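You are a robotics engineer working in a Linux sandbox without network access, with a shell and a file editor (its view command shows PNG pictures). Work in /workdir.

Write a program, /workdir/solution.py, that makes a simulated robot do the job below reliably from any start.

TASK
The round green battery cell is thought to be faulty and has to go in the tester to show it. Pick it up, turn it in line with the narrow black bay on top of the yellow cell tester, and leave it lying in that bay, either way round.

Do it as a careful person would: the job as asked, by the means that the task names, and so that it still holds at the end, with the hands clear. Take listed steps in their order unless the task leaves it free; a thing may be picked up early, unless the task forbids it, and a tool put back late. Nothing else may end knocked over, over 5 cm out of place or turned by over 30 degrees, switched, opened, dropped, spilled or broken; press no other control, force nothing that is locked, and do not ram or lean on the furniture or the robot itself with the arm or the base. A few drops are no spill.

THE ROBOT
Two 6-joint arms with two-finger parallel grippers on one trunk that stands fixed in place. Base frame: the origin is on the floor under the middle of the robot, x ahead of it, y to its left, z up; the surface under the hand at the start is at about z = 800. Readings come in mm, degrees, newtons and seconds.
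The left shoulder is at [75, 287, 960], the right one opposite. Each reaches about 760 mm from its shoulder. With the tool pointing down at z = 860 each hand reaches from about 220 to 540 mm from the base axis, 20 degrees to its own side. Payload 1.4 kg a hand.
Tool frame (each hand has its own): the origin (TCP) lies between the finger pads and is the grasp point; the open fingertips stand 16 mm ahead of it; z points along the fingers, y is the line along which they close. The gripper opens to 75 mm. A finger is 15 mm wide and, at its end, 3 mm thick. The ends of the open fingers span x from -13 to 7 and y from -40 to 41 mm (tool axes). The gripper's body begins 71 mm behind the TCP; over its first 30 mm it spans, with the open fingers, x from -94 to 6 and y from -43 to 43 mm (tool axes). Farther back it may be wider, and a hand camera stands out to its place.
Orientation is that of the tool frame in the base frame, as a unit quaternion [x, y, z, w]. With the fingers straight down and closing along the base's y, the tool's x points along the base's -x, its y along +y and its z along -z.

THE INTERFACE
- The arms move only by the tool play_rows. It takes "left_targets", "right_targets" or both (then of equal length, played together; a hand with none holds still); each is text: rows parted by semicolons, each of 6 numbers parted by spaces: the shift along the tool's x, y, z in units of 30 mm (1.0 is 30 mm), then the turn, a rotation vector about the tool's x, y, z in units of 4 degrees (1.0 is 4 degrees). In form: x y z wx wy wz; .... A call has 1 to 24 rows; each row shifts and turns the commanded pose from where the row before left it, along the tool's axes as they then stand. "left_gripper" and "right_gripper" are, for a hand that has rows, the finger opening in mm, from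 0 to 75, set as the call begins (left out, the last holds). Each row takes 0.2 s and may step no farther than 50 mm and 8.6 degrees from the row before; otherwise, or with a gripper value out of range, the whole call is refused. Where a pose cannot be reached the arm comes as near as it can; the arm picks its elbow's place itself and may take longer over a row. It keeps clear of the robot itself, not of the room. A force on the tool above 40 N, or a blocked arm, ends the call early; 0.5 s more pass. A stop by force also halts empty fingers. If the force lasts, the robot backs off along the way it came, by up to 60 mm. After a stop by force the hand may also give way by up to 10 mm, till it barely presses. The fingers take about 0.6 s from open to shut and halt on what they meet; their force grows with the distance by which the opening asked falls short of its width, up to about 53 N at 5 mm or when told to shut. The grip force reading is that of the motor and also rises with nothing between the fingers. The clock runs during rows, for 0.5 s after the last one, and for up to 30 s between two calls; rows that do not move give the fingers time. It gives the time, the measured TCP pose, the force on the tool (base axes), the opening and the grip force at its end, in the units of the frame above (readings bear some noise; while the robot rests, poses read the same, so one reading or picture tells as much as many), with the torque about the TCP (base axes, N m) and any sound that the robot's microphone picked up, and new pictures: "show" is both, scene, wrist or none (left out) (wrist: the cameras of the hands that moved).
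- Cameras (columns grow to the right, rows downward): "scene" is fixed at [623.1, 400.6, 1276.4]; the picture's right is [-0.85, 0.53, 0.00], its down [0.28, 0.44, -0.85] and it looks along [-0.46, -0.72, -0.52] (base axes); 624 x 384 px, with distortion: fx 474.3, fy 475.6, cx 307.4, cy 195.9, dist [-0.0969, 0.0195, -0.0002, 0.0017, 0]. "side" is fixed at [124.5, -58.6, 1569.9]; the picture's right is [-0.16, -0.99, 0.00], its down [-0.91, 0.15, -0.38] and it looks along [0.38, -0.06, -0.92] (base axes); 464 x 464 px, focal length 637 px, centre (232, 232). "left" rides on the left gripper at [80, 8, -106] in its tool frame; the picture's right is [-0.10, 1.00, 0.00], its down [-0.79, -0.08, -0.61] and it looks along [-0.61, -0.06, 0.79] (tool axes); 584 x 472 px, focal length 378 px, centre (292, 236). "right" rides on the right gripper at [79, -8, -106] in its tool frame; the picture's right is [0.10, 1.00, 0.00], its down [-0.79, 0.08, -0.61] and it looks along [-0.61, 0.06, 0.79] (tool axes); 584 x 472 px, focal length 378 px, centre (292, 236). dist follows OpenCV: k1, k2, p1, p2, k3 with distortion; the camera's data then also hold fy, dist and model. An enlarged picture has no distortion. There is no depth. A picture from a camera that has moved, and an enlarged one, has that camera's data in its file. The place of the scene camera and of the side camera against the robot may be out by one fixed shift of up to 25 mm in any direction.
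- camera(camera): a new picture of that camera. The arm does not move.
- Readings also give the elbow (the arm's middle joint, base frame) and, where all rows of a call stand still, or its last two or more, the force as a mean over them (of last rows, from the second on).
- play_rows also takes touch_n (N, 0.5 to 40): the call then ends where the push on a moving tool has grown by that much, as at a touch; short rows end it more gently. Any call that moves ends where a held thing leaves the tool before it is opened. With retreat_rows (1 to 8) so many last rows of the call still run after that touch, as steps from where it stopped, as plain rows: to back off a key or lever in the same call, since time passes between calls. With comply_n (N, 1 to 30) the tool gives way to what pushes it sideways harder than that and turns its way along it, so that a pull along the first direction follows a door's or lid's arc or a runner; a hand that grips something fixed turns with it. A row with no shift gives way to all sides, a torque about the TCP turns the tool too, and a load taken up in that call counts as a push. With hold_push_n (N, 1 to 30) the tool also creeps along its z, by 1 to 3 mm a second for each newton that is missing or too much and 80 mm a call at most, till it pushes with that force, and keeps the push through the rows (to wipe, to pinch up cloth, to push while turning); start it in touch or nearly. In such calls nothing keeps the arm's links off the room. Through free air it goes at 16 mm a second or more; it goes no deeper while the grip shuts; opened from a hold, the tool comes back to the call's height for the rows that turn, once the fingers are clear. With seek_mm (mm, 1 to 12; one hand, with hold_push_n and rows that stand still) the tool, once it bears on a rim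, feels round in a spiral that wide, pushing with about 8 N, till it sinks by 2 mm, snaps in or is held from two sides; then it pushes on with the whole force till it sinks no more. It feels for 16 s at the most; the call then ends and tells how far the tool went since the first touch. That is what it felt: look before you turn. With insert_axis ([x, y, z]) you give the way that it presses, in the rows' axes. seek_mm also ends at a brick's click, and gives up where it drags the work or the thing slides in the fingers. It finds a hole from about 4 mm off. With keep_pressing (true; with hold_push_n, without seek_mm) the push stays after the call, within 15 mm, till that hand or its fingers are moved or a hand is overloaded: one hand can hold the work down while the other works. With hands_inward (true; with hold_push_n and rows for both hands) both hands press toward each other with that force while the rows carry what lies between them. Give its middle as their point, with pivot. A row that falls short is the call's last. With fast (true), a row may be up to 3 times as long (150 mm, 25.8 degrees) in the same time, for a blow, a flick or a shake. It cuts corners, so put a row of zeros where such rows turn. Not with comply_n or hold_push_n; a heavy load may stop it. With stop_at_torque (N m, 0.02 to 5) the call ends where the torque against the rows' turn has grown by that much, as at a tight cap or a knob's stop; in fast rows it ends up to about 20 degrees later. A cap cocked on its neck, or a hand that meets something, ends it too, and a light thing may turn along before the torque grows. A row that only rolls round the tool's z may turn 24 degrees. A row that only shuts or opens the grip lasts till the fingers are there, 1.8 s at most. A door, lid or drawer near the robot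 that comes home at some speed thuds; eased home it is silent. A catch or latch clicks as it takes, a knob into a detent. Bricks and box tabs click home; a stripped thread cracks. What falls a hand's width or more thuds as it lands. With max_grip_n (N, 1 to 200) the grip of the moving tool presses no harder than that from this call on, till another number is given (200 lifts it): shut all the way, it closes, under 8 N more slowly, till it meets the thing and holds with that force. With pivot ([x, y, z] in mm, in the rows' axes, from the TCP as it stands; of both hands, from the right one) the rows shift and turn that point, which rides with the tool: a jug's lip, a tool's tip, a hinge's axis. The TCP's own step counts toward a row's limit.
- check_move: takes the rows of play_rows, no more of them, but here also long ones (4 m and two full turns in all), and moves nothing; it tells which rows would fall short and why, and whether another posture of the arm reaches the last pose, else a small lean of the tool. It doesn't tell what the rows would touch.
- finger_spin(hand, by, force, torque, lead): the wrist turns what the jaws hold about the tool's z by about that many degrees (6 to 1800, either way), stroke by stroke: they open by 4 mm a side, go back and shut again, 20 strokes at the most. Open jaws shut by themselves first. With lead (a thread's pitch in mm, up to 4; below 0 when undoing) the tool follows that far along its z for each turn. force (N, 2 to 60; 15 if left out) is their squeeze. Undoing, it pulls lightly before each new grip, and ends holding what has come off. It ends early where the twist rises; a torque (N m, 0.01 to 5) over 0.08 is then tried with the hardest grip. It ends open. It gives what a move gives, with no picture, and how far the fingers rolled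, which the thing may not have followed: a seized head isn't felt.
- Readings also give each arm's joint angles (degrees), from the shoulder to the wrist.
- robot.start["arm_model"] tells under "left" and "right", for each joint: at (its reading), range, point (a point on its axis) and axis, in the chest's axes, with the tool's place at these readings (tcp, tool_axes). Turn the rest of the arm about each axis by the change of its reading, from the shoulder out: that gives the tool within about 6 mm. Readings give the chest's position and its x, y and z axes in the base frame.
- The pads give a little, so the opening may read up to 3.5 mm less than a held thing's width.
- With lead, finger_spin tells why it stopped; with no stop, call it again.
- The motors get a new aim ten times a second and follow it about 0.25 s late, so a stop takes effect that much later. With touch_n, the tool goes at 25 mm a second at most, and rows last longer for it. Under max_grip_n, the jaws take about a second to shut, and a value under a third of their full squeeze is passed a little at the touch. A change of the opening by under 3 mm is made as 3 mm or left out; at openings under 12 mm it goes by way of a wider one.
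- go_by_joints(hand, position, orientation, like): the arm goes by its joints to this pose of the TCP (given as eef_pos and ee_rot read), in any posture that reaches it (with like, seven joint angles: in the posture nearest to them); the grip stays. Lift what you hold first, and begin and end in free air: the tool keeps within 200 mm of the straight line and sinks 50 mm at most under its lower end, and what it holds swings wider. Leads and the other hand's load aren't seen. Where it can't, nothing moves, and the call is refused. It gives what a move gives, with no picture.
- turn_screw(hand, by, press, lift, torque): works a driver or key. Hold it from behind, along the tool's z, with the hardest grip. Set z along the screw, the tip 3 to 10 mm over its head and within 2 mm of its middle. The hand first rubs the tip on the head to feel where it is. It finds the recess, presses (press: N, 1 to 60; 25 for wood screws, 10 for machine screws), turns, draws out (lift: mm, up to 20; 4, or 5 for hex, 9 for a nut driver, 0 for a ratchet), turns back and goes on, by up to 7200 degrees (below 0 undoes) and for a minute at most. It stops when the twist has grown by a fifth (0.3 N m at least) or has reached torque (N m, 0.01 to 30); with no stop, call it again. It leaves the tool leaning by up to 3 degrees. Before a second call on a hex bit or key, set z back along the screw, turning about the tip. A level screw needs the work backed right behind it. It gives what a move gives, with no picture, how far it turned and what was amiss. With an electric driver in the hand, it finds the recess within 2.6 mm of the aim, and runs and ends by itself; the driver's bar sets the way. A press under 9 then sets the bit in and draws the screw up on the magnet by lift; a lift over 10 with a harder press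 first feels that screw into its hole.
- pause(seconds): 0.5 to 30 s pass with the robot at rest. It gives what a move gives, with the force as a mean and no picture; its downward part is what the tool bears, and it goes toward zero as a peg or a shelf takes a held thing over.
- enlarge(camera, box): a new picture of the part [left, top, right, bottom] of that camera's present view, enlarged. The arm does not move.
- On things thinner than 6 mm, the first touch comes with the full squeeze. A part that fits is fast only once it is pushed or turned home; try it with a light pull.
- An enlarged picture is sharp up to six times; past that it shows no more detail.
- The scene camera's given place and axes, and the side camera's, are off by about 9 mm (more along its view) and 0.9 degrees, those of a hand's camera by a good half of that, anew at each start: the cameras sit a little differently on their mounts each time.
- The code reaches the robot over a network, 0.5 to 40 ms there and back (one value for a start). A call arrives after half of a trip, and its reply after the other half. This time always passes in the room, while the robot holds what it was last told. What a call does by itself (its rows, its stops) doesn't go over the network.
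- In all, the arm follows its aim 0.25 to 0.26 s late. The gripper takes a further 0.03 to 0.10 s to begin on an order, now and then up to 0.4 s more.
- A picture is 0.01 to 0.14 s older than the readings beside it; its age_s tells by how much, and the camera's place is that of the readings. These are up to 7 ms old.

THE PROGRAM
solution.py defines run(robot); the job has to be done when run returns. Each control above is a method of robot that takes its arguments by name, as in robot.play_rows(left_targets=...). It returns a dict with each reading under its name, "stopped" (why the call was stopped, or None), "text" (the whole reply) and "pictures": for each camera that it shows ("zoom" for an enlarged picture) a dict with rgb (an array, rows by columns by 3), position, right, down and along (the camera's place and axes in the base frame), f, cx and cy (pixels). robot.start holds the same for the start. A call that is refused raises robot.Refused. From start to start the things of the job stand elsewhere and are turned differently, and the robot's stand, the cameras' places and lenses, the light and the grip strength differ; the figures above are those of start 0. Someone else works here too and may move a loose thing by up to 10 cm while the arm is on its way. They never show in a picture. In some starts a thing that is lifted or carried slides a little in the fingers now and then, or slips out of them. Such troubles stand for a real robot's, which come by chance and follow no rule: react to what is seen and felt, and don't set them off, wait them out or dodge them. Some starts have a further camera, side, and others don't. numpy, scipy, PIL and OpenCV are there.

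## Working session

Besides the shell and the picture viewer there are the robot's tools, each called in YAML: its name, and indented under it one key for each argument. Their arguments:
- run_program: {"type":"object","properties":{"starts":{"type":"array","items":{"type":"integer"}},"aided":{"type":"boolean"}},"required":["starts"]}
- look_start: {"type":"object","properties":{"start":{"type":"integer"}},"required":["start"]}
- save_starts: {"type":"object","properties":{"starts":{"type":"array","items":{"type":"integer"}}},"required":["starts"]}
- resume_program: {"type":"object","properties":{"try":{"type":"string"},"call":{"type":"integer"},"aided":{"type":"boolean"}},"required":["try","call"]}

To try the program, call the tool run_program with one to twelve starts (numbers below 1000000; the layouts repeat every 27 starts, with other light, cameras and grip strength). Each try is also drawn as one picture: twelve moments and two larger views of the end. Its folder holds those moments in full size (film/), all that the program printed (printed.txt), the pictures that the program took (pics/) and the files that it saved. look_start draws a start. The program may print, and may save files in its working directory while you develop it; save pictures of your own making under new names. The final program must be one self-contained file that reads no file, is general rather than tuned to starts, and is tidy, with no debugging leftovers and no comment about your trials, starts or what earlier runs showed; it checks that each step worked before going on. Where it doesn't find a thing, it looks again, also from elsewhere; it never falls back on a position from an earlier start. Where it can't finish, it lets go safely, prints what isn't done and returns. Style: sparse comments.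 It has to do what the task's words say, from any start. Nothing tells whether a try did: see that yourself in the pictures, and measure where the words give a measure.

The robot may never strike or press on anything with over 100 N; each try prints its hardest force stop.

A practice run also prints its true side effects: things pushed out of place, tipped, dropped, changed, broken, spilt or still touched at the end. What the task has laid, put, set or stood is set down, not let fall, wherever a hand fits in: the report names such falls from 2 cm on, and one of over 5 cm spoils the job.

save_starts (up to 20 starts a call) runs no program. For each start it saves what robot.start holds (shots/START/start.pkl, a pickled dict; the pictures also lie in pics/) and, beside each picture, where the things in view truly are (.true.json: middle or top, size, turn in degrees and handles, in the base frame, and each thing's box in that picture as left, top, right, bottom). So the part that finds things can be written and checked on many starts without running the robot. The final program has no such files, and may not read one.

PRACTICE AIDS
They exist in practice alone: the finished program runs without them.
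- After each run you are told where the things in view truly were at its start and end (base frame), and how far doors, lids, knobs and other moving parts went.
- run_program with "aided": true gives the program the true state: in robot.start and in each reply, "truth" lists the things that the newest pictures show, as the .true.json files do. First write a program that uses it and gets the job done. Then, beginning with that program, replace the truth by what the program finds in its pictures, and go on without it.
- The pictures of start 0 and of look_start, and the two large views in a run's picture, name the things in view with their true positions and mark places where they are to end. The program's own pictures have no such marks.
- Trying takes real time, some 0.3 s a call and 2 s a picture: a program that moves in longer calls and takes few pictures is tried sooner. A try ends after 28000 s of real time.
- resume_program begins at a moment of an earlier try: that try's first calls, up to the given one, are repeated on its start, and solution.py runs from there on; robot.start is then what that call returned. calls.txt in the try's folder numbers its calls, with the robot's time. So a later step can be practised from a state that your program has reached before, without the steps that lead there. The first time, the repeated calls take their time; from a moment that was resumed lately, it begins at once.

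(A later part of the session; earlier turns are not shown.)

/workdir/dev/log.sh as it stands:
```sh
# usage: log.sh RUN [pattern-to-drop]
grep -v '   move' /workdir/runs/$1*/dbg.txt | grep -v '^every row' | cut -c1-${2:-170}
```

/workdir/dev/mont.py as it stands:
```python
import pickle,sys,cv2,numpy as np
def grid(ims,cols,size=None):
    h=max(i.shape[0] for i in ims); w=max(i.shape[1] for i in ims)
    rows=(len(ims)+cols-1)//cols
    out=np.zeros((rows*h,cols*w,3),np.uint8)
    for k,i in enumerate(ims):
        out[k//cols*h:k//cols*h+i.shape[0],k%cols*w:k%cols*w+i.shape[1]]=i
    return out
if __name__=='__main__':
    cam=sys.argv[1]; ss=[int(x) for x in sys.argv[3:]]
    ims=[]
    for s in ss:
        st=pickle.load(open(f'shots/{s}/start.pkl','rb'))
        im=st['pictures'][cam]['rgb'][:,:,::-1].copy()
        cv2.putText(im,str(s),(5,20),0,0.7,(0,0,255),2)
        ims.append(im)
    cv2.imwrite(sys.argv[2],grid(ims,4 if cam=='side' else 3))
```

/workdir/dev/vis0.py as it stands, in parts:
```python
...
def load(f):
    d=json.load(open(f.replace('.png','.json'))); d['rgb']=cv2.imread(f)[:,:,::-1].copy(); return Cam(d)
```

run_program:
  starts: [10,21]
  aided: true

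```text
start 10: the program ran to its end; ended at 367 s after 410 calls; force stops 0; side effects: cell tester was pushed out of place; picture: runs/015_start10/film.png
truly, at the start (base frame, mm): rechargeable cell middle [607.0, 9.0, 807.0], turned 64.0 degrees; tester bay top [638.0, 134.0, 822.0], turned 0.0 degrees; tester spring contact middle [613.0, 134.0, 829.0], slid to -0.0 (shut 0.0, open 4.0); right thumb cap middle [594.0, -481.0, 837.0], turned -90.0 degrees; controller direction pad middle [594.0, -435.0, 826.0], slid to -0.0 (shut 0.0, open 2.0); rechargeable cell middle [518.0, -100.0, 807.0], turned -90.0 degrees; controller power button middle [600.0, -458.0, 826.0], slid to -0.0 (shut 0.0, open 2.0); cell tester middle [638.0, 110.0, 817.0], turned 0.0 degrees; game controller middle [594.0, -460.0, 818.0], turned -90.0 degrees; left thumb cap middle [617.0, -418.0, 837.0], turned -90.0 degrees; teal button middle [610.0, -506.0, 826.0], slid to -0.0 (shut 0.0, open 2.0); load test button middle [665.0, 90.0, 825.0], slid to -0.0 (shut 0.0, open 3.0); parts scale middle [625.0, 310.0, 809.0], turned -90.0 degrees; circuit board middle [580.0, -610.0, 809.0], turned -82.0 degrees; orange button middle [627.0, -506.0, 826.0], slid to -0.0 (shut 0.0, open 2.0); direction pad middle [577.0, -98.0, 806.0], turned -90.0 degrees
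truly, at the end (base frame, mm): rechargeable cell middle [541.0, 182.0, 829.0], turned 2.0 degrees; tester bay top [540.0, 182.0, 822.0], turned 2.0 degrees; tester spring contact middle [514.0, 181.0, 829.0], slid to 1.4 (shut 0.0, open 4.0); cell tester middle [542.0, 158.0, 817.0], turned 2.0 degrees; load test button middle [570.0, 140.0, 825.0], slid to -0.0 (shut 0.0, open 3.0); parts scale tare button middle [539.0, 255.0, 819.0], slid to -0.0 (shut 0.0, open 2.0); parts scale middle [625.0, 310.0, 809.0], turned -90.0 degrees; rechargeable cell middle [518.0, -100.0, 807.0], turned -90.0 degrees; direction pad middle [577.0, -98.0, 806.0], turned -90.0 degrees; charge button middle [828.0, 190.0, 827.0], slid to -0.0 (shut 0.0, open 3.0); direction pad middle [594.0, -124.0, 806.0], turned -65.0 degrees; cell charger middle [850.0, 220.0, 818.0], turned -90.0 degrees; rechargeable cell middle [764.0, -40.0, 807.0], turned -63.0 degrees; parts dish middle [610.0, 510.0, 821.0], turned -90.0 degrees; large two-key contact pad middle [583.0, -288.0, 806.0], turned -90.0 degrees; charger spring contact middle [874.0, 245.0, 831.0], slid to -0.0 (shut 0.0, open 4.0)
truly, parts that move: tester spring contact slides from 0 (shut) to 4 (open) mm: -0 at the start, -0 to 2 on the way, 1.4 at the end; controller direction pad slides from 0 (shut) to 2 (open) mm: -0 at the start, -0 to -0 on the way, -0 at the end; controller power button slides from 0 (shut) to 2 (open) mm: -0 at the start, -0 to -0 on the way, -0 at the end; teal button slides from 0 (shut) to 2 (open) mm: -0 at the start, -0 to -0 on the way, -0 at the end; load test button slides from 0 (shut) to 3 (open) mm: -0 at the start, -0 to -0 on the way, -0 at the end; orange button slides from 0 (shut)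 to 2 (open) mm: -0 at the start, -0 to -0 on the way, -0 at the end; right trigger slides from 0 (shut) to 5 (open) mm: -0 at the start, -0 to -0 on the way, -0 at the end; organiser latch turns from 0 (shut) to 80 (open) degrees: -0 at the start, -0 to -0 on the way, -0 at the end
trouble: the fingers do not get round the cell
trouble: the cell is not where it was
trouble: the arm cannot bring the cell to the bay
trouble: a pose is out of the arm's reach
trouble: the tester is not where it was
trouble: the cell is not where it was
The green cell lies in the tester's bay.

start 21: the program ran to its end; ended at 96 s after 107 calls; force stops 0; side effects: none; picture: runs/015_start21/film.png
truly, at the start (base frame, mm): rechargeable cell middle [212.0, 39.0, 807.0], turned 81.0 degrees; tester bay top [418.0, 84.0, 822.0], turned 0.0 degrees; rechargeable cell middle [298.0, -150.0, 807.0], turned -90.0 degrees; tester spring contact middle [393.0, 84.0, 829.0], slid to -0.0 (shut 0.0, open 4.0); parts scale tare button middle [489.0, 205.0, 819.0], slid to -0.0 (shut 0.0, open 2.0); cell tester middle [418.0, 60.0, 817.0], turned 0.0 degrees; load test button middle [445.0, 40.0, 825.0], slid to -0.0 (shut 0.0, open 3.0); parts scale middle [575.0, 260.0, 809.0], turned -90.0 degrees; direction pad middle [527.0, -148.0, 806.0], turned -90.0 degrees; compartment divider middle [539.0, -193.0, 821.0], turned -90.0 degrees; direction pad middle [544.0, -174.0, 806.0], turned -65.0 degrees; flex film bag middle [559.0, -218.0, 841.0], its own corners [[534.0, -181.0, 842.0], [538.0, -258.0, 837.0], [577.0, -248.0, 842.0], [586.0, -184.0, 841.0]], 100% lying open; flex film bag middle [566.0, -227.0, 840.0], its own corners [[531.0, -176.0, 841.0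], [534.0, -273.0, 835.0], [598.0, -276.0, 841.0], [602.0, -183.0, 837.0]], 100% lying open; parts dish middle [560.0, 460.0, 821.0], turned -90.0 degrees; battery cover middle [584.0, -201.0, 805.0], turned -91.0 degrees; organiser lid middle [587.0, -253.0, 849.0], turned to -0.0 degrees (shut 0.0, open 185.0)
truly, at the end (base frame, mm): rechargeable cell middle [419.0, 84.0, 829.0], turned -180.0 degrees; tester bay top [418.0, 84.0, 822.0], turned 0.0 degrees; tester spring contact middle [391.0, 84.0, 829.0], slid to 1.4 (shut 0.0, open 4.0); load test button middle [445.0, 40.0, 825.0], slid to -0.0 (shut 0.0, open 3.0); cell tester middle [418.0, 60.0, 817.0], turned 0.0 degrees; parts scale tare button middle [489.0, 205.0, 819.0], slid to -0.0 (shut 0.0, open 2.0); rechargeable cell middle [298.0, -150.0, 807.0], turned -90.0 degrees; parts scale middle [575.0, 260.0, 809.0], turned -90.0 degrees; direction pad middle [527.0, -148.0, 806.0], turned -90.0 degrees; direction pad middle [544.0, -174.0, 806.0], turned -65.0 degrees; compartment divider middle [539.0, -309.0, 821.0], turned -90.0 degrees; large two-key contact pad middle [533.0, -338.0, 806.0], turned -90.0 degrees; wide four-key contact pad middle [545.0, -340.0, 803.0], turned -90.0 degrees; round four-way contact pad middle [548.0, -293.0, 803.0], turned -90.0 degrees; diamond four-key contact pad middle [551.0, -347.0, 805.0], turned -90.0 degrees; flex film bag middle [559.0, -218.0, 841.0], its own corners [[534.0, -181.0, 842.0], [538.0, -258.0, 837.0], [577.0, -248.0, 842.0], [586.0, -184.0, 841.0]], 100% lying open
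truly, parts that move: tester spring contact slides from 0 (shut) to 4 (open) mm: -0 at the start, -0 to 1.4 on the way, 1.4 at the end; parts scale tare button slides from 0 (shut) to 2 (open) mm: -0 at the start, -0 to -0 on the way, -0 at the end; load test button slides from 0 (shut) to 3 (open) mm: -0 at the start, -0 to -0 on the way, -0 at the end; organiser lid turns from 0 (shut) to 185 (open) degrees: -0 at the start, -0 to -0 on the way, -0 at the end; controller direction pad slides from 0 (shut) to 2 (open) mm: -0 at the start, -0 to -0 on the way, -0 at the end
The green cell lies in the tester's bay.
```

```bash
cd /workdir && sh dev/log.sh 015_start10 200 | head -150
```

```text
fingers left [ 5.81 -4.81 -1.97 -0.02 -0.4  -0.14] 0.99
fingers right [-0.4  -5.03  3.95  0.29 -0.08 -0.18] 0.98
survey tester [631.94 117.54 822.  ] [0. 0. 0.] cell [624.01   4.49 807.1 ] [ 0.   0.  63.6]
plan False right 40 -10 [624.01   4.49 807.1 ] [ 0.   0.  63.6] [525.    0.  807.1] [0. 0. 0.]
cell [602.     4.44 798.79] [ 1.1  2.4 62.6] rough [(0.96, 73), (0.97, 74)] fine [(1.0, 76), (1.0, 76)] 0.0
cell [602.51   4.66 795.05] [ 0.9  2.2 62.5] rough [(0.96, 73), (0.96, 73)] fine [(0.96, 73), (0.97, 74)] 0.01
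OFFSET [ -29.43 -136.98  -26.95] [ 1.   2.2 62.5]
miss [  2.4 -10.2 -88.5  -8.4   0.2   6.7]
cell [607.53   3.73 793.44] [-10.8   2.3  62.6] rough [(0.83, 63), (0.89, 68)] fine [(0.91, 69), (0.95, 72)] 0.05
miss [ -0.6   4.9 -30.9   0.4  -0.1   0.4]
cell [609.28   2.4  793.79] [-10.1   2.1  62.4] rough [(0.84, 64), (0.87, 66)] fine [(0.91, 69), (0.93, 71)] 0.08
miss [  0.9   2.6 -27.5  -0.3  -0.   -0.6]
cell [608.33   5.87 794.63] [-11.1   2.3  62.8] rough [(0.54, 38), (0.72, 51)] fine [(0.41, 31), (0.58, 44)] 0.25
miss [ 1.7 -3.7 -2.7  0.8  0.3  0.4]
cell [606.05   2.71 794.34] [-10.6   2.5  57.8] rough [(0.8, 61), (0.88, 67)] fine [(0.91, 69), (0.95, 72)] 0.29
miss [ -1.   -2.9 -25.4  -3.1  -0.9  -3.6]
cell [606.27   4.59 794.54] [-11.1   2.5  58. ] rough [(0.57, 43), (0.72, 55)] fine [(0.58, 44), (0.64, 49)] 0.36
miss [-0.1 -1.8 -1.8  0.6 -0.1  0.2]
cell [605.97   5.51 794.3 ] [-10.9   2.4  58.2] rough [(0.51, 39), (0.79, 60)] fine [(0.28, 21), (0.67, 51)] 0.75
miss [-0.1 -1.8 -1.7  0.5 -0.   0.4]
cell [608.16   1.12 794.38] [-10.1   2.6  57.6] rough [(0.66, 40), (0.74, 45)] fine [(0.69, 44), (0.66, 43)] 0.72
TROUBLE the fingers do not get round the cell
survey tester [631.94 117.54 822.  ] [0. 0. 0.] cell [608.16   1.12 794.38] [-9.5  2.6 57.6]
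plan False right 40 0 [608.16   1.12 794.38] [ 0.   0.  57.6] [525.    0.  807.1] [0. 0. 0.]
cell [592.09   1.78 794.78] [ 4.2  3.1 54. ] rough [(0.96, 73), (0.97, 74)] fine [(1.0, 76), (1.0, 76)] 0.0
OFFSET [ -39.85 -139.86  -27.22] [ 3.   3.1 54. ]
miss [ -4.1 -15.6 -86.4  -2.2   0.6  -2.4]
cell [598.01  -1.29 795.07] [ 0.2  3.2 53.7] rough [(0.89, 68), (0.91, 69)] fine [(0.93, 71), (0.92, 70)] -0.01
miss [  0.6   6.9 -28.4  -0.3   0.1  -0.3]
cell [598.93  -0.68 795.62] [ 0.2  3.  53.7] rough [(0.89, 68), (0.89, 68)] fine [(0.96, 73), (0.93, 71)] -0.04
miss [  1.5   0.8 -28.5  -0.1  -0.1   0.1]
cell [599.63   2.66 796.92] [ 0.2  2.9 54. ] rough [(0.61, 46), (0.79, 60)] fine [(0.38, 29), (0.63, 48)] 0.21
miss [ 2.8 -1.9 -0.9  0.1 -0.2  0.4]
cell [600.67   1.17 796.49] [ 0.1  2.8 53.8] rough [(0.57, 43), (0.66, 50)] fine [(0.55, 42), (0.54, 41)] 0.2
miss [-0.5  2.1 -0.4 -0.2  0.2  0.2]
cell [601.36  -0.02 796.9 ] [-0.1  2.9 53.6] rough [(0.55, 42), (0.67, 51)] fine [(0.53, 40), (0.55, 42)] 0.22
miss [ 0.3  1.   1.  -0.   0.   0.2]
gripped 12.5 57.0 [7.3 2.8 0.6]
cell [605.06   5.34 842.36] [-0.8 18.8 50.7] rough [(0.78, 54), (0.89, 57)] fine [(0.71, 51), (0.49, 33)] 0.01
TROUBLE the cell is not where it was
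   press [0.2 0.6 2.6] lead [-0.7 -0.6 -6.2] F [0.8 0.9 2. ]
   press [2.1 2.3 1.3] lead [-2.6 -2.3 -8.9] F [2.1 2.1 2.1]
   press [3.4 3.3 1. ] lead [ -3.9  -3.3 -12.6] F [-2.2 -3.   2.6]
survey tester [631.94 117.54 822.  ] [0. 0. 0.] cell [528.61   3.08 796.43] [ 0.9 -0.7 -0.2]
plan True left 30 0 [528.61   3.08 796.43] [ 0.   0.  -0.2] [631.94 141.64 829.1 ] [0. 0. 0.]
tester [643.34 100.93 834.79] [-0.4 -3.1  0.6] 0.94 236
tester [646.03  99.53 834.81] [-1.1 -3.7  0.6] 0.95 292
cell [522.85  -3.76 820.83] [ 0.  -3.4  1.6] rough [(0.96, 73), (0.97, 74)] fine [(1.0, 76), (1.0, 76)] 0.0
OFFSET [-124.93 -125.91   -7.9 ] [0.8 0.3 1. ]
TROUBLE the arm cannot bring the cell to the bay
survey tester [646.03  99.53 834.81] [-1.1 -3.7  0.6] cell [522.85  -3.76 820.83] [-0.3 -3.4  1.6]
plan True left 35 0 [522.85  -3.76 820.83] [0.  0.  1.6] [645.33 123.76 841.44] [0.  0.  0.6]
tester [643.51  99.82 835.53] [-1.3 -3.6  0.8] 0.94 324
tester [643.26 100.35 835.84] [-1.2 -3.6  0.8] 0.95 319
cell [523.14  -4.77 821.78] [-0.1 -3.1  1.6] rough [(0.89, 68), (0.88, 67)] fine [(1.0, 76), (1.0, 76)] 0.0
OFFSET [-122.31 -127.28   -8.51] [0.9 0.5 0.8]
miss [ -0.1  -0.9 -91.    0.3  -0.3   0.1]
cell [521.53  -1.85 819.64] [ 0.1 -3.2  1.8] rough [(1.0, 76), (0.99, 75)] fine [(1.0, 76), (1.0, 76)] 0.0
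miss [ -2.1  -2.9 -28.2  -0.   -0.1   0. ]
cell [521.43  -1.02 818.47] [-0.2 -3.3  1.9] rough [(0.75, 57), (0.75, 57)] fine [(0.78, 59), (0.8, 61)] 0.03
miss [1.2 0.2 0.6 0.2 0.6 0.3]
gripped 12.5 56.9 [-0.5 -0.8  1.1]
cell [520.1   -0.72 850.86] [-0.2 -3.1  1.5] rough [(0.68, 34), (1.0, 33)] fine [(0.62, 32), (1.0, 36)] 0.41
held [ 1.97  0.05 11.91] [180.  -31.3 179.9] 12.5
cell [641.73 126.16 864.35] [-0.9 -3.9  0.7] rough [(0.9, 28), (1.0, 34)] fine [(0.77, 27), (1.0, 36)] 0.64
held [ 1.49 -0.04 12.68] [-180.   -31.   179.9] 12.5
tester [642.91 102.43 834.43] [-0.9 -3.5  1. ] 0.96 249
OFFSET [ 1.05 -0.84 30.29] [ 0.1 -0.4 -0.2]
cell [640.16 126.83 855.06] [-0.8 -3.4  0.8] rough [(0.9, 28), (0.97, 33)] fine [(0.77, 27), (1.0, 36)] 0.87
held [ 1.66 -0.   12.39] [180.  -31.1 179.9] 12.5
tester [642.35 102.7  834.34] [-1.  -3.5  1.2] 0.95 233
OFFSET [-0.42 -0.3  21.21] [ 0.2  0.2 -0.3]
   press [ 1.2 -1.1  5. ] lead [1.9 2.3 1.6] F [10.1 -3.9  2.6]
   press [ 0.9 -1.1  4.2] lead [ 2.2  2.3 -1.6] F [ 9.7 -3.2  3.4]
   press [ 0.7 -0.9  3.4] lead [ 2.4  2.1 -4.8] F [ 8.1 -4.   3.5]
   press [ 0.4 -0.8  2.1] lead [ 2.7  2.  -7.5] F [ 9.1 -3.7  5.2]
   press [ 0.3 -1.1  1.2] lead [  2.8   2.3 -10.6] F [ 7.7 -3.2  5.5]
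   press [ 0.3 -1.   0.1] lead [  2.8   2.2 -13.5] F [ 7.9 -3.   5.8]
cell [620.79 127.12 849.84] [-1.1 -8.3  3.1] rough [(1.0, 32), (0.65, 28)] fine [(0.97, 34), (0.63, 27)] 0.52
held [14.41  0.77 -1.74] [-180.   -26.7  177.5] 12.5
tester [640.3  103.13 834.96] [ 0.1 -3.4  0.8] 0.93 206
OFFSET [-18.26   0.21  15.92] [-2.3 -4.9  2.2]
TROUBLE a pose is out of the arm's reach
   press [-1.4  0.2 45.7] lead [ -4.9   8.1 -66.8] F [-11.7   0.6  24.4]
survey tester [640.3  103.13 834.96] [ 0.1 -3.4  0.8] cell [523.63 175.94 844.29] [-0.7 -1.7 -0.1]
plan True left 35 0 [523.63 175.94 844.29] [ 0.   0.  -0.1] [639.53 127.2  842.11] [0.  0.  0.8]
tester [640.3  103.13 834.96] [ 0.1 -3.4  0.8] 0.0 0
TROUBLE the tester is not where it was
survey tester [536.3  156.19 822.  ] [0. 0. 0.] cell [523.63 175.94 844.29] [-0.7 -1.7 -0.1]
plan True left 10 0 [523.63 175.94 844.29] [ 0.   0.  -0.1] [536.3  180.29 829.1 ] [0. 0. 0.]
tester [546.94 146.16 826.68] [-0.3 -3.2  0.9] 0.95 227
tester [553.19 144.3  832.82] [-0.5 -4.3  1. ] 0.93 279
cell [536.26 174.53 828.03] [ 1.1  0.6 -2.6] rough [(0.97, 74), (0.92, 70)] fine [(0.79, 60), (0.76, 58)] -0.03
OFFSET [-16.71   6.45  -3.27] [ 1.   4.9 -3.5]
miss [  13.2    0.3 -103.7   -0.7    1.3   -2.4]
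cell [533.53 174.34 836.22] [ 0.4  6.5 -2.9] rough [(0.64, 49), (0.66, 50)] fine [(0.59, 45), (0.58, 44)] -0.04
miss [ -2.   -0.2 -19.4  -0.5   0.1  -0.3]
cell [541.3  173.17 831.85] [ -0.4 -10.9   0.5] rough [(0.67, 51), (0.36, 27)] fine [(0.49, 37), (0.17, 13)] -0.36
TROUBLE the cell is not where it was
survey tester [553.19 144.3  832.82] [-0.5 -4.3  1. ] cell [540.47 188.59 828.83] [  0.    0.  173.4]
plan True left 15 0 [540.47 188.59 828.83] [ 0.   0.  -6.6] [552.26 168.45 839.67] [0. 0. 1.]
tester [547.45 145.45 827.78] [-0.4 -3.4  1. ] 0.95 316
tester [547.12 145.88 828.89] [-0.5 -3.5  1. ] 0.95 296
cell [546.67 174.7  838.58] [-1.5  2.2 -2.2] rough [(0.96, 73), (0.92, 70)] fine [(0.93, 71), (0.71, 54)] -0.22
OFFSET [0.65 4.64 9.91] [-1.1  5.7 -3.2]
miss [  9.3  14.  -81.8   1.3  -0.5   4.4]
cell [542.87 171.22 837.24] [-0.2  2.4 -2.6] rough [(0.96, 73), (0.95, 72)] fine [(0.95, 72), (0.88, 67)] -0.29
miss [ -4.7   3.6 -28.9   0.   -0.2  -0.5]
cell [542.69 171.53 837.74] [ 0.1  2.5 -2.6] rough [(0.95, 72), (0.91, 69)] fine [(0.96, 73), (0.87, 66)] -0.38
miss [ -1.4  -0.4 -27.7  -0.1  -0.1   0. ]
cell [542.12 172.84 835.76] [ 0.2  2.1 -2.1] rough [(0.7, 53), (0.72, 55)] fine [(0.62, 47), (0.59, 45)] -0.41
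miss [-0.8 -1.4 -1.4 -0.  -0.2  0.2]
cell [542.15 173.32 837.11] [ 0.2  2.2 -2.2] rough [(0.75, 57), (0.78, 59)] fine [(0.64, 49), (0.57, 43)] -0.49
miss [ 1.2 -0.2  1.3 -0.2  0.2 -0.1]
gripped 12.5 57.5 [-0.4 -0.2 -0.6]
cell [541.33 173.47 852.22] [ 0.2  2.7 -2.1] rough [(0.89, 31), (0.83, 29)] fine [(0.95, 35), (0.81, 30)] -0.62
held [ 0.11 -0.05 13.28] [ 180.   -17.3 -180. ] 12.5
cell [544.04 170.22 855.87] [-0.6 -3.2  1.2] rough [(0.89, 31), (1.0, 35)] fine [(0.86, 32), (1.0, 37)] -0.49
held [-0.04 -0.05 13.49] [ 180.   -17.2 -180. ] 12.5
tester [545.09 150.97 828.  ] [-0.5 -3.4  3. ] 0.97 286
OFFSET [ 1.61 -5.06 27.99] [-0.2  0.2 -1.8]
cell [542.74 174.9  851.67] [-1.1 -3.2  3.3] rough [(0.89, 31), (1.0, 35)] fine [(0.89, 33), (1.0, 37)] -0.38
held [ 0.05 -0.03 13.36] [-180.   -17.2 -180. ] 12.5
tester [545.28 153.03 828.37] [-0.4 -3.2  3. ] 0.93 268
OFFSET [-0.11 -2.3  23.51] [-0.6 -0.1  0.3]
cell [541.24 177.6  846.55] [-0.5 -2.7  2.9] rough [(0.86, 30), (0.97, 34)] fine [(0.95, 35), (0.92, 34)] -0.41
held [ 0.25 -0.   13.05] [ 180.   -17.4 -180. ] 12.5
tester [545.13 152.78 828.84] [-0.4 -3.5  3.2] 0.91 216
OFFSET [-1.42  0.77 18.02] [-0.1  0.8 -0.3]
cell [543.47 175.97 850.41] [-0.7 -3.4  2.8] rough [(0.91, 32), (1.0, 35)] fine [(0.95, 36), (1.0, 38)] -0.35
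held [ 0.34  0.03 12.91] [-180.   -17.4 -180. ] 12.5
tester [544.87 151.21 829.22] [-0.5 -3.4  3.1] 0.94 233
OFFSET [ 1.19  0.51 21.39] [-0.2 -0.1 -0.3]
cell [542.42 174.65 850.76] [-0.7 -3.4  2.4] rough [(0.89, 31), (1.0, 35)] fine [(0.92, 35), (1.0, 38)] -0.27
held [ 0.3   0.01 12.98] [-180.   -17.4 -180. ] 12.5
tester [544.89 150.5  828.17] [-0.5 -3.3  2.8] 0.92 226
OFFSET [ 0.03 -0.04 22.82] [-0.2 -0.  -0.4]
cell [542.08 174.91 847.97] [-0.4 -3.   2.5] rough [(0.86, 30), (0.97, 34)] fine [(0.97, 37), (1.0, 38)] -0.25
held [ 0.34  0.03 12.92] [ 180.   -17.4 -180. ] 12.5
tester [544.5  150.81 828.18] [-0.3 -3.2  2.8] 0.91 220
OFFSET [-0.13 -0.02 19.97] [-0.1  0.2 -0.3]
   press [-0.7 -0.4  3.9] lead [-0.  -0.9 -8.6] F [3.  0.1 3.9]
   press [-0.8 -0.6  3.3] lead [  0.1  -0.7 -12. ] F [ 3.3 -0.9  4.4]
   press [-1.4 -0.5 -0.4] lead [  0.7  -0.8 -12.3] F [1.2 0.1 4.3]
cell [541.15 174.21 837.18] [-0.5 -3.4  2.2] rough [(1.0, 35), (0.73, 30)] fine [(0.97, 36), (0.49, 21)] -0.73
held [ 0.12 -0.06 13.23] [-180.   -17.2 -179.9] 12.5
tester [543.89 150.39 828.19] [-0.4 -3.4  2.8] 0.91 213
OFFSET [-1.02 -0.24  9.22] [-0.1  0.1 -0.6]
OFFSET [-1.02 -0.24  9.22] [-0.1  0.1 -0.6]
tester [545.66 151.7  828.29] [-0.6 -3.4  2.9] 0.92 295
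```

View /workdir/runs/015_start10/film.png

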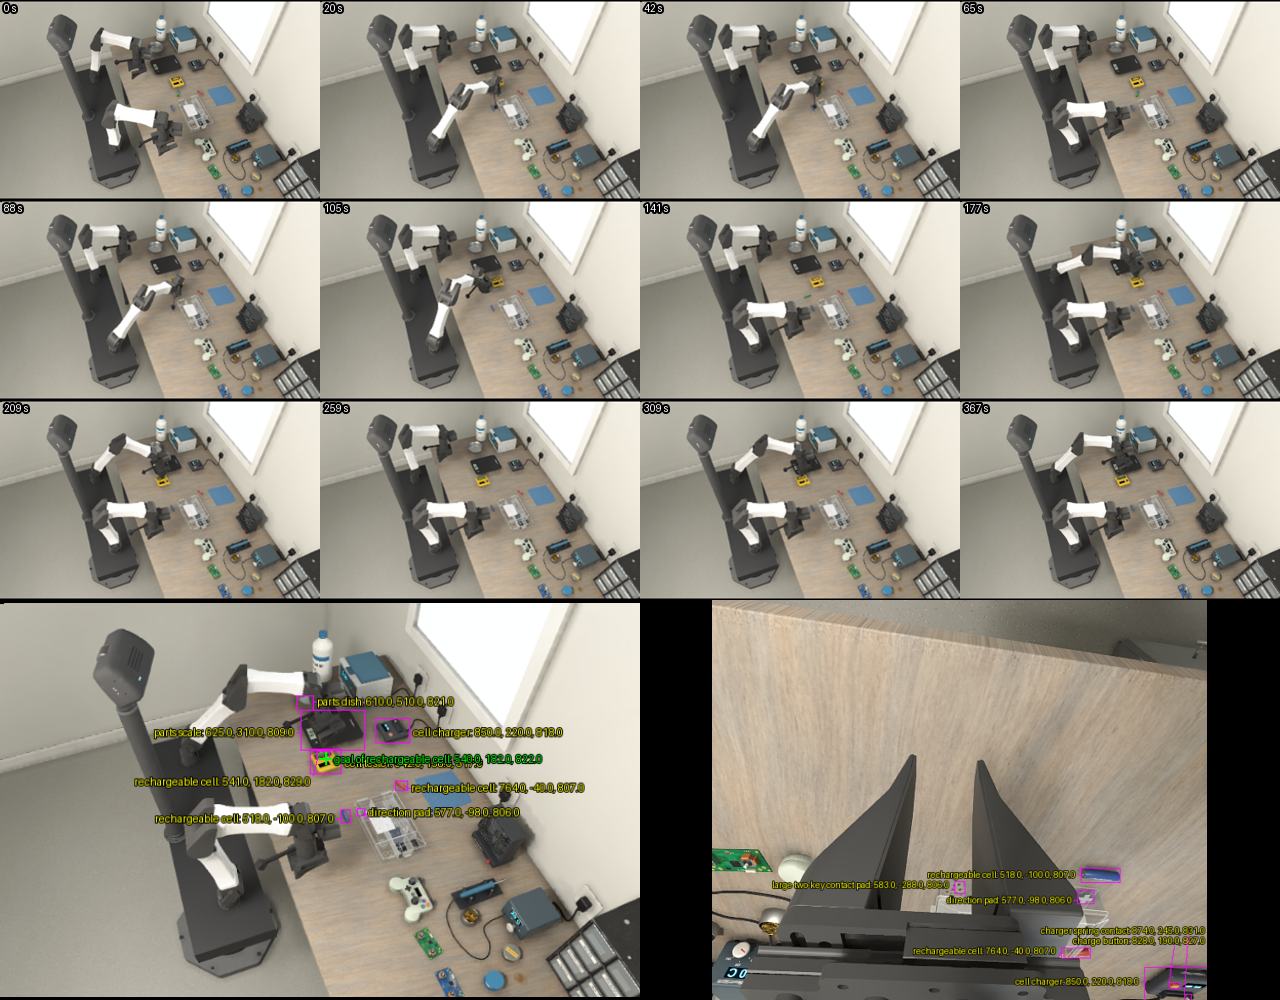

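```bash
cd /workdir && cat dev/over.py; python3 - <<'E'
import pickle
L,S=pickle.load(open('runs/015_start10/log.pkl','rb'))
print([(i,s['tag'],s['picture']['f']>400) for i,s in enumerate(S)])
E
```

```text
import sys,pickle,cv2,numpy as np; sys.path[:0]=['/workdir','/workdir/dev']
from mont import grid
from solution import *
def mk(s):
    v=View(s['picture'],s['tool']@s['mount']); v.hide_gripper(s['tool'],s['opening']); return v
def save(ims,cols=3):
    g=grid(ims,cols)
    if g.shape[1]>1900: g=cv2.resize(g,None,fx=1900/g.shape[1],fy=1900/g.shape[1],interpolation=cv2.INTER_AREA)
    cv2.imwrite('/workdir/dev/m1.png',g)
def draw(v,label='',gamma=1):
    im=(255*(v.rgb[:,:,::-1]/255)**gamma).astype(np.uint8).copy()
    if hasattr(v,'debug'):
        for p in v.debug[0]: cv2.circle(im,tuple((p*16-8).astype(int)),16,(0,0,255),-1,cv2.LINE_AA,4)
        for p in v.debug[1]: cv2.circle(im,tuple((p*16-8).astype(int)),16,(255,255,0),-1,cv2.LINE_AA,4)
    cv2.drawContours(im,cv2.findContours(v.hidden,cv2.RETR_LIST,cv2.CHAIN_APPROX_NONE)[0],-1,(255,0,255),1)
    cv2.putText(im,label,(5,20),0,.7,(0,0,255),2); return im
if __name__=='__main__':
    L,S=pickle.load(open(sys.argv[1]+'/log.pkl','rb')); ims=[]
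    print([(i,s['tag']) for i,s in enumerate(S)])
    for i in map(int,sys.argv[2:]):
        s=S[i]; v=mk(s)
        if 'cell' in s: fit_cell([v],s['cell'],s['plus'],[1e-3]*6,(6,))
        ims.append(draw(v,f"{i} {s['tag']}",.7))
    save(ims)
[(0, '', False), (1, '', False), (2, 'survey', False), (3, 'survey', False), (4, 'cell', False), (5, 'cell', True), (6, 'cell', False), (7, 'cell', True), (8, 'pick', False), (9, 'pick', True), (10, 'pick', False), (11, 'pick', True), (12, 'pick', False), (13, 'pick', True), (14, 'pick', False), (15, 'pick', True), (16, 'pick', False), (17, 'pick', True), (18, 'pick', False), (19, 'pick', True), (20, 'pick', False), (21, 'pick', True), (22, 'survey', False), (23, 'survey', False), (24, 'cell', False), (25, 'cell', True), (26, 'pick', False), (27, 'pick', True), (28, 'pick', False), (29, 'pick', True), (30, 'pick', False), (31, 'pick', True), (32, 'pick', False), (33, 'pick', True), (34, 'pick', False), (35, 'pick', True), (36, 'pick', False), (37, 'pick', True), (38, 'pick', False), (39, 'pick', False), (40, 'tester', False), (41, 'tester', False), (42, 'cell', False), (43, 'cell', True), (44, 'tester', False), (45, 'tester', False), (46, 'cell', False), (47, 'cell', True), (48, 'pick', False), (49, 'pick', True), (50, 'pick', False), (51, 'pick', True), (52, 'pick', False), (53, 'pick', True), (54, 'line', False), (55, 'line', True), (56, 'line', False), (57, 'line', True), (58, 'insert', False), (59, 'insert', True), (60, 'insert', False), (61, 'insert', False), (62, 'tester', False), (63, 'survey', False), (64, 'survey', False), (65, 'tester', False), (66, 'tester', False), (67, 'cell', False), (68, 'cell', True), (69, 'pick', False), (70, 'pick', True), (71, 'pick', False), (72, 'pick', True), (73, 'survey', False), (74, 'survey',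 False), (75, 'tester', False), (76, 'tester', False), (77, 'cell', False), (78, 'cell', True), (79, 'pick', False), (80, 'pick', True), (81, 'pick', False), (82, 'pick', True), (83, 'pick', False), (84, 'pick', True), (85, 'pick', False), (86, 'pick', True), (87, 'pick', False), (88, 'pick', True), (89, 'line', False), (90, 'line', True), (91, 'line', False), (92, 'line', True), (93, 'line', False), (94, 'line', True), (95, 'line', False), (96, 'line', True), (97, 'line', False), (98, 'line', True), (99, 'line', False), (100, 'line', True), (101, 'insert', False), (102, 'insert', True), (103, 'seat', False), (104, 'seat', False), (105, 'seat', False), (106, 'verify', False), (107, 'verify', True)]
```

```bash
cd /workdir && sed -i 's/fit_cell(\[v\]/fit_cell(v/' dev/over.py && python3 dev/over.py runs/015_start10 5 12 13 35 36 37 49 51 56 57 58 59 >/dev/null
```

```text
(no output)
```

View /workdir/dev/m1.png

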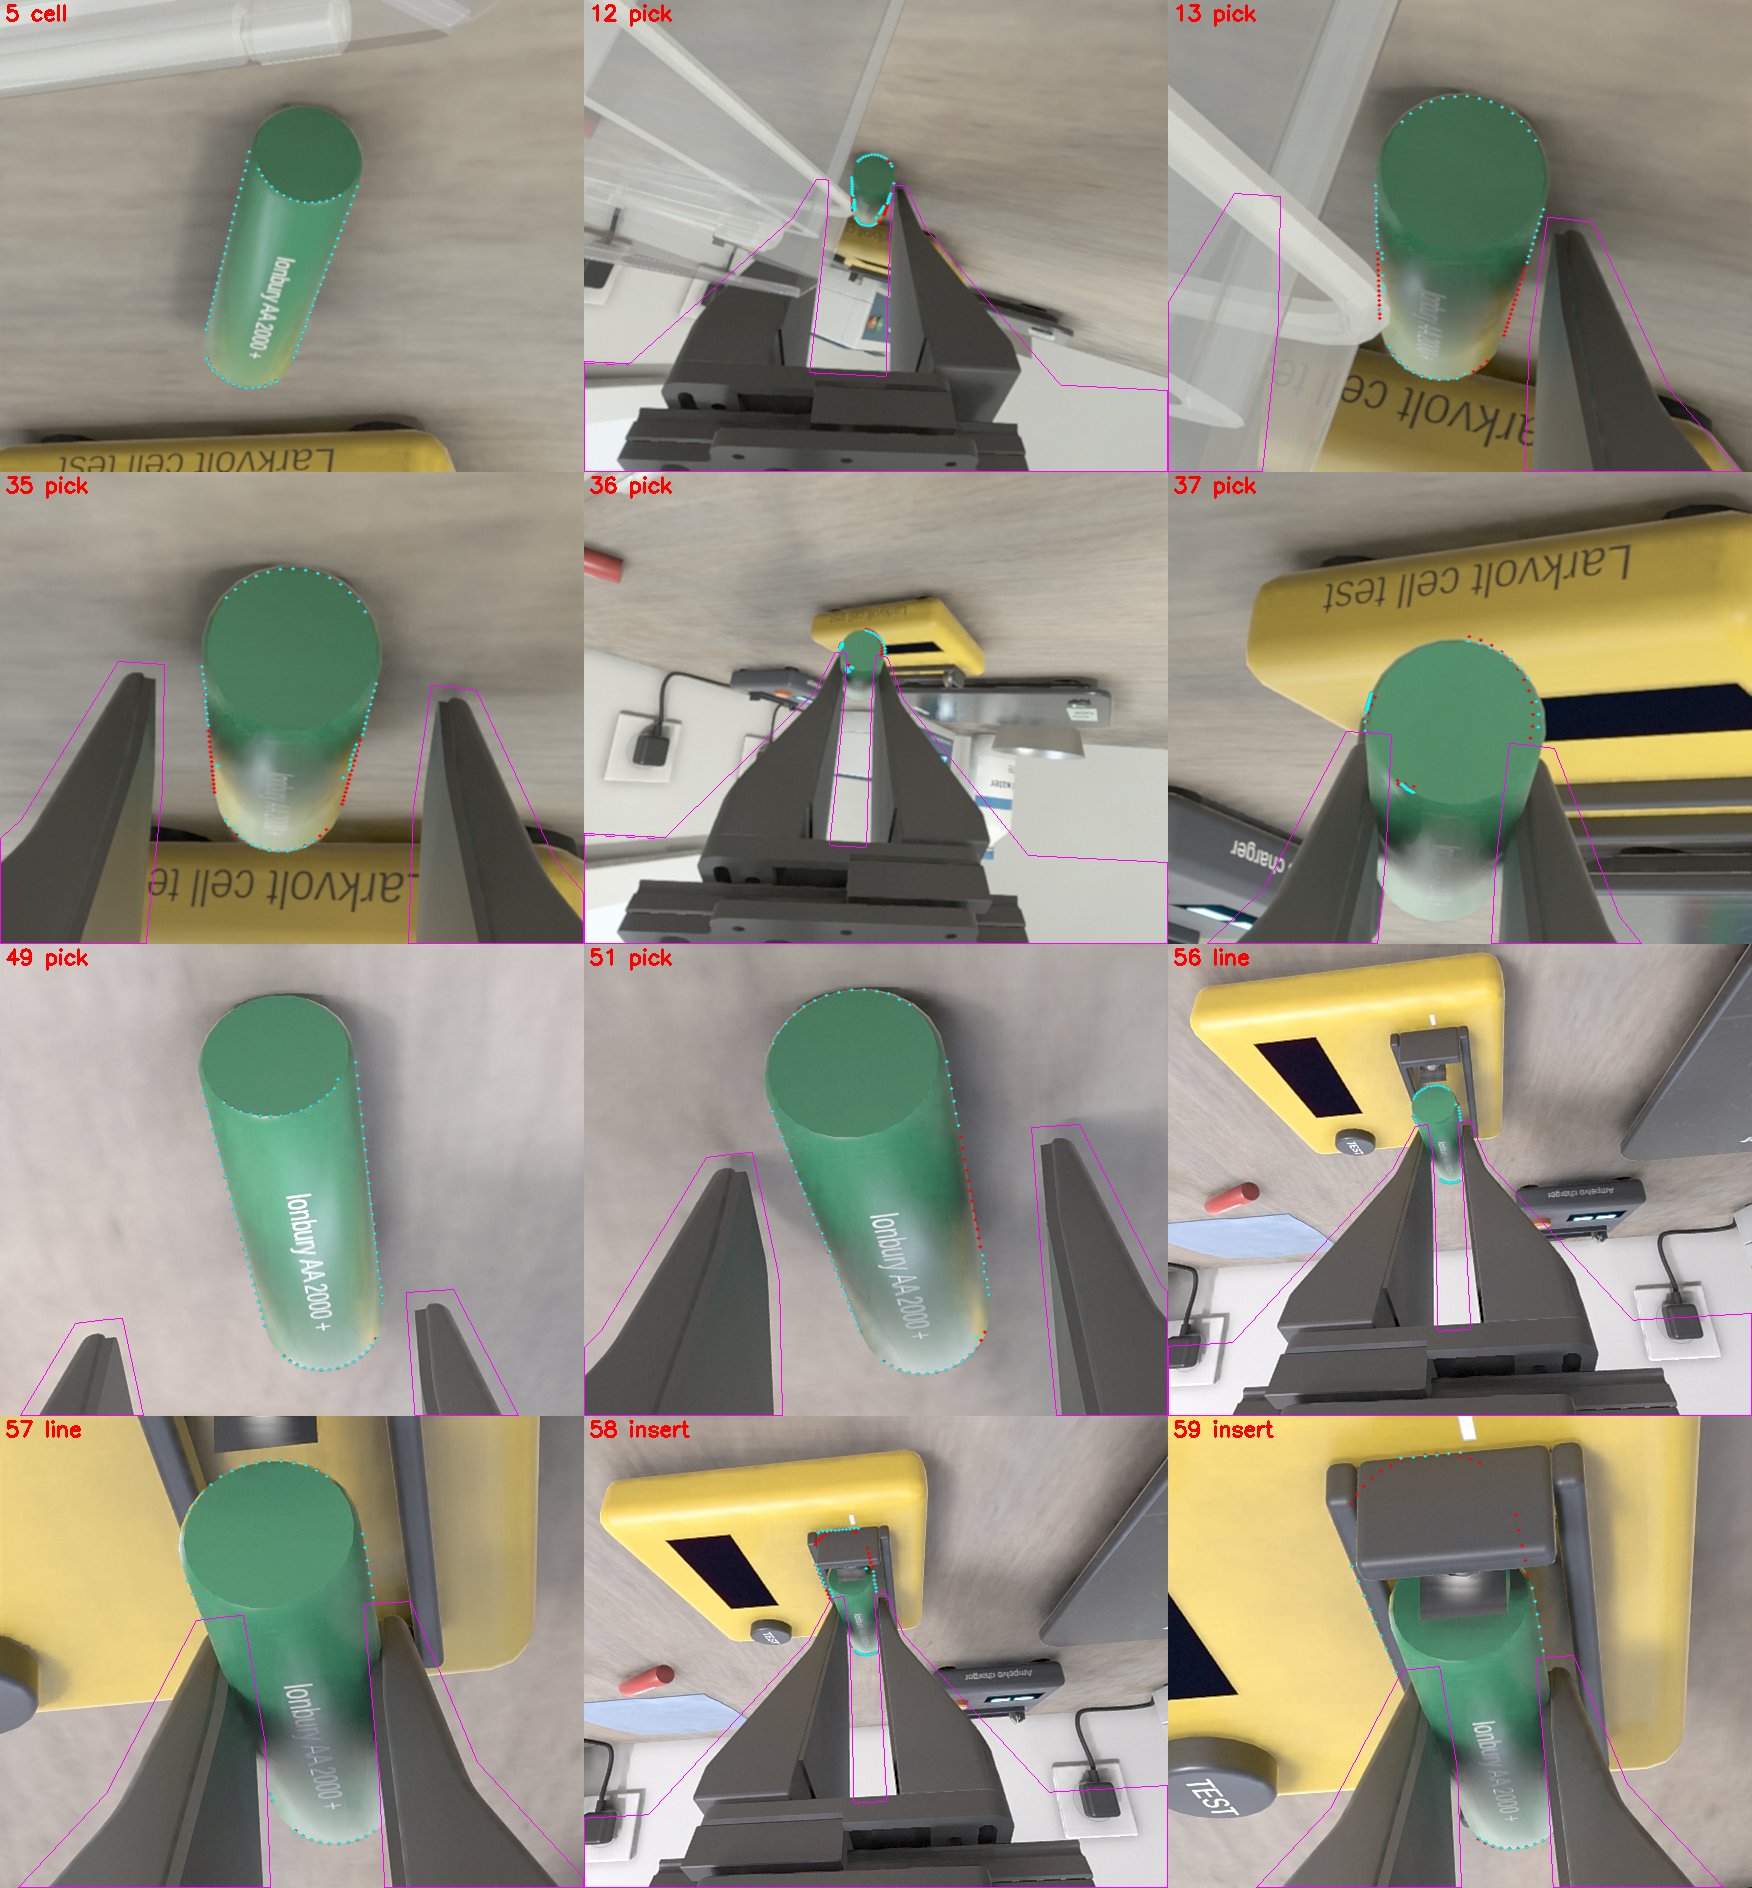

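```bash
cd /workdir && sh dev/log.sh 016_start21 200 2>/dev/null | head -5; ls runs | tail -3; sh dev/log.sh 015_start21 200; sh dev/log.sh 015_start10 200 | tail -18; python3 -c "
import pickle
s=pickle.load(open('shots/10/start.pkl','rb')); print(s['arm_model']['left']['range'], s['arm_model']['right']['range'])"
```

```text
014_start16
015_start10
015_start21
fingers left [ 6.94 -0.02 -2.36  0.51  0.07 -0.53] 0.8
fingers right [-1.31 -2.08  3.06  0.16  0.06  0.18] 0.93
survey tester [420.57  68.57 822.  ] [0. 0. 0.] cell [213.41  52.02 807.1 ] [ 0.   0.  81.6]
left hand would fall short: row 4 (row 4: the arm would meet the robot's body; short by 8.0 mm and 0.0 degrees; another posture of the arm reaches the last pose)
left hand would fall short: row 4 (row 4: the arm would meet the robot's body; short by 4.0 mm and 0.0 degrees; another posture of the arm reaches the last pose)
plan True left 0 -10 [213.41  52.02 807.1 ] [  0.    0.  -98.4] [420.57  92.67 829.1 ] [0. 0. 0.]
fingers left [-0.17 -0.07  0.36 -0.01  0.04 -0.06] 1.0
tester [415.67  64.13 822.82] [0.6 2.5 3.4] 0.98 336
tester [415.92  64.42 822.83] [0.6 2.5 3.4] 0.97 333
cell [211.75  54.15 808.62] [  0.2   1.5 -95.5] rough [(0.95, 72), (0.86, 65)] fine [(0.95, 72), (0.83, 63)] -0.12
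OFFSET [-203.61  -22.6   -23.09] [  2.7   1.3 -98.8]
miss [  0.2 -17.4 -88.4 -10.2  -0.    3.1]
cell [211.53  51.56 810.1 ] [ -9.8   1.8 -95.3] rough [(1.0, 76), (0.83, 63)] fine [(0.97, 74), (0.86, 65)] -0.24
miss [  2.2   0.2 -26.2  -0.2   0.1   0.3]
cell [213.14  51.24 809.56] [ -9.7   1.8 -95.2] rough [(0.82, 62), (0.75, 57)] fine [(0.68, 52), (0.47, 36)] -0.45
miss [-1.2 -0.8 -1.3 -0.3 -0.2 -0.1]
cell [213.6   50.7  809.46] [-10.    1.7 -95.2] rough [(0.74, 56), (0.59, 45)] fine [(0.66, 50), (0.37, 28)] -0.74
miss [ 0.6 -0.3  0.4 -0.   0.1 -0.5]
gripped 12.5 55.3 [-2.2  2.4  0.5]
cell [214.06  50.7  850.37] [ -9.9   2.4 -94.9] rough [(1.0, 36), (0.86, 31)] fine [(1.0, 37), (0.95, 35)] -0.79
held [-1.23  0.08  9.96] [-180.    -2.5  179.6] 12.5
cell [415.58  88.06 850.35] [0.8 1.6 3.2] rough [(1.0, 36), (0.97, 36)] fine [(0.97, 37), (1.0, 37)] -0.76
held [-1.5   0.04 10.84] [-180.    -1.   179.6] 12.5
tester [418.26  63.88 822.98] [0.7 2.4 3.5] 0.96 240
OFFSET [-2.34  0.52 27.  ] [ 0.1 -0.8 -0.3]
cell [419.78  86.56 849.11] [0.8 2.  3.7] rough [(0.94, 34), (0.92, 33)] fine [(0.92, 35), (1.0, 37)] -0.69
held [-1.94  0.   11.45] [180.   -0.7 179.6] 12.5
tester [418.91  65.06 822.97] [0.7 2.5 3.7] 0.95 249
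OFFSET [ 1.13 -2.4  25.98] [ 0.2 -0.5 -0.1]
cell [416.1   89.88 846.12] [0.9 3.1 4. ] rough [(0.97, 35), (0.95, 35)] fine [(0.87, 33), (1.0, 37)] -0.55
held [-1.69  0.03 11.03] [180.   -1.2 179.7] 12.5
tester [417.9   63.36 823.25] [0.5 2.5 3.5] 0.96 246
OFFSET [-1.18  2.7  22.58] [0.3 0.6 0.6]
cell [417.33  87.46 847.91] [0.7 2.4 3.8] rough [(1.0, 36), (1.0, 36)] fine [(0.82, 31), (1.0, 37)] -0.37
held [-1.6   0.04 10.95] [180.   -1.1 179.6] 12.5
tester [418.89  64.59 823.47] [0.7 2.4 3.7] 0.98 240
OFFSET [-1.11 -0.88 24.14] [0.  0.  0.1]
cell [418.61  88.08 844.38] [0.7 2.9 4. ] rough [(0.97, 35), (1.0, 37)] fine [(0.72, 26), (1.0, 37)] -0.09
held [-1.91  0.03 11.18] [180.   -1.5 179.6] 12.5
tester [418.82  64.3  822.81] [0.7 2.5 3.6] 0.98 243
OFFSET [ 0.32 -0.1  21.31] [0.  0.4 0.5]
   press [0.6 0.  4.1] lead [-2.2  0.  -7.9] F [ 1.5 -0.8  2.1]
   press [0.8 0.3 1.5] lead [-2.4 -0.3 -9.3] F [ 2.1 -1.8  1.7]
   press [0.9 0.3 0.2] lead [ -2.5  -0.3 -12. ] F [ 1.  -0.1  5.3]
cell [418.89  88.63 832.8 ] [0.6 2.4 4.8] rough [(0.92, 33), (0.73, 33)] fine [(0.74, 28), (0.62, 28)] -0.21
held [-2.06  0.3  11.06] [180.   -1.2 178.8] 12.5
tester [419.39  64.51 823.09] [0.7 2.5 3.5] 1.0 235
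OFFSET [0.55 0.13 9.46] [-0.1 -0.1  1.3]
OFFSET [0.55 0.13 9.46] [-0.1 -0.1  1.3]
tester [419.11  64.92 823.42] [0.7 2.4 3.7] 0.99 288
tips [-0.6 -0.6  0.3 -0.5 -0.1 -0.1]
   press [-0.3  1.1  2.6] lead [-1.3  0.4 -8. ] F [ 2.2 -0.4  4.4]
   press [-0.4  1.2  2.5] lead [ -1.2   0.3 -11.9] F [ 3.6 -2.5  5.6]
   press [-0.3  1.2  2.3] lead [ -1.3   0.3 -15.7] F [ 4.4 -2.6  7.3]
   press [-0.8  1.1  2. ] lead [ -0.8   0.4 -19.4] F [ 4.7 -1.7  8.5]
   press [-0.8  1.3  1.8] lead [ -0.8   0.2 -23.2] F [ 4.3 -1.9 10.7]
tips after [ 0.7  1.4  0.6  0.  -0.  -0.5]
tester [418.02  64.54 823.37] [0.5 2.4 3.6] 0.96 351
cell [417.4   88.45 830.29] [0.1 2.  3.7] rough [(0.97, 74), (0.89, 68)] fine [(0.96, 73), (0.78, 59)] -0.39
OFFSET [ 0.59 -0.14  6.72] [-0.5 -0.4  0.1]
OFFSET [-1.02 -0.24  9.22] [-0.1  0.1 -0.6]
OFFSET [-1.02 -0.24  9.22] [-0.1  0.1 -0.6]
tester [545.66 151.7  828.29] [-0.6 -3.4  2.9] 0.92 295
tips [ 2.  -1.  -0.  -0.5  0.1  0.6]
tester [545.8  153.21 828.29] [-0.6 -3.5  3.1] 0.9 255
tips [-0.7 -1.3  0.   0.2  0.1  0.3]
tester [545.36 152.85 827.48] [-0.5 -3.3  3.1] 0.91 259
tips [ 0.1  0.4 -0.7  0.3  0.1 -0. ]
   press [1.5 0.4 6.1] lead [-1.2  1.9 -7.4] F [-1.  -1.1  1.8]
   press [1.2 0.7 4.2] lead [-0.9  1.6 -9.5] F [ 1.2 -0.2  2.6]
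   press [1.5 0.5 3.2] lead [ -1.2   1.8 -12.5] F [ 1.1 -1.4  3.8]
   press [1.7 0.5 2.8] lead [ -1.4   1.8 -16.1] F [ 4.3 -1.5  6.2]
   press [1.8 0.3 2.1] lead [ -1.5   2.  -19.4] F [ 4.2 -2.   9.2]
   press [1.8 0.2 2. ] lead [ -1.5   2.1 -23.3] F [ 5.5 -1.6 10.3]
tips after [-1.3  0.4 -0.7  0.6 -0.5 -0.2]
tester [546.7  153.54 828.65] [-0.5 -3.3  3.2] 0.94 284
cell [544.18 177.21 835.2 ] [-1.  -3.6  3.2] rough [(1.0, 76), (0.93, 71)] fine [(0.99, 75), (0.79, 60)] -0.93
OFFSET [-0.83 -0.38  6.81] [-0.5 -0.3 -0. ]
[[-148.0, 173.0], [-88.0, 118.0], [0.0, 0.0], [2.0, 175.0], [-88.0, 88.0], [2.0, 178.0], [-118.0, 118.0]] [[-148.0, 173.0], [-88.0, 118.0], [0.0, 0.0], [2.0, 175.0], [-88.0, 88.0], [2.0, 178.0], [-118.0, 118.0]]
```

```bash
cd /workdir && python3 dev/over.py runs/015_start21 5 7 11 13 15 19 23 25 28 | cut -c1-600
```

```text
[(0, ''), (1, ''), (2, 'tester'), (3, 'tester'), (4, 'cell'), (5, 'cell'), (6, 'pick'), (7, 'pick'), (8, 'pick'), (9, 'pick'), (10, 'pick'), (11, 'pick'), (12, 'pick'), (13, 'pick'), (14, 'line'), (15, 'line'), (16, 'line'), (17, 'line'), (18, 'line'), (19, 'line'), (20, 'line'), (21, 'line'), (22, 'line'), (23, 'line'), (24, 'insert'), (25, 'insert'), (26, 'seat'), (27, 'verify'), (28, 'verify')]
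```

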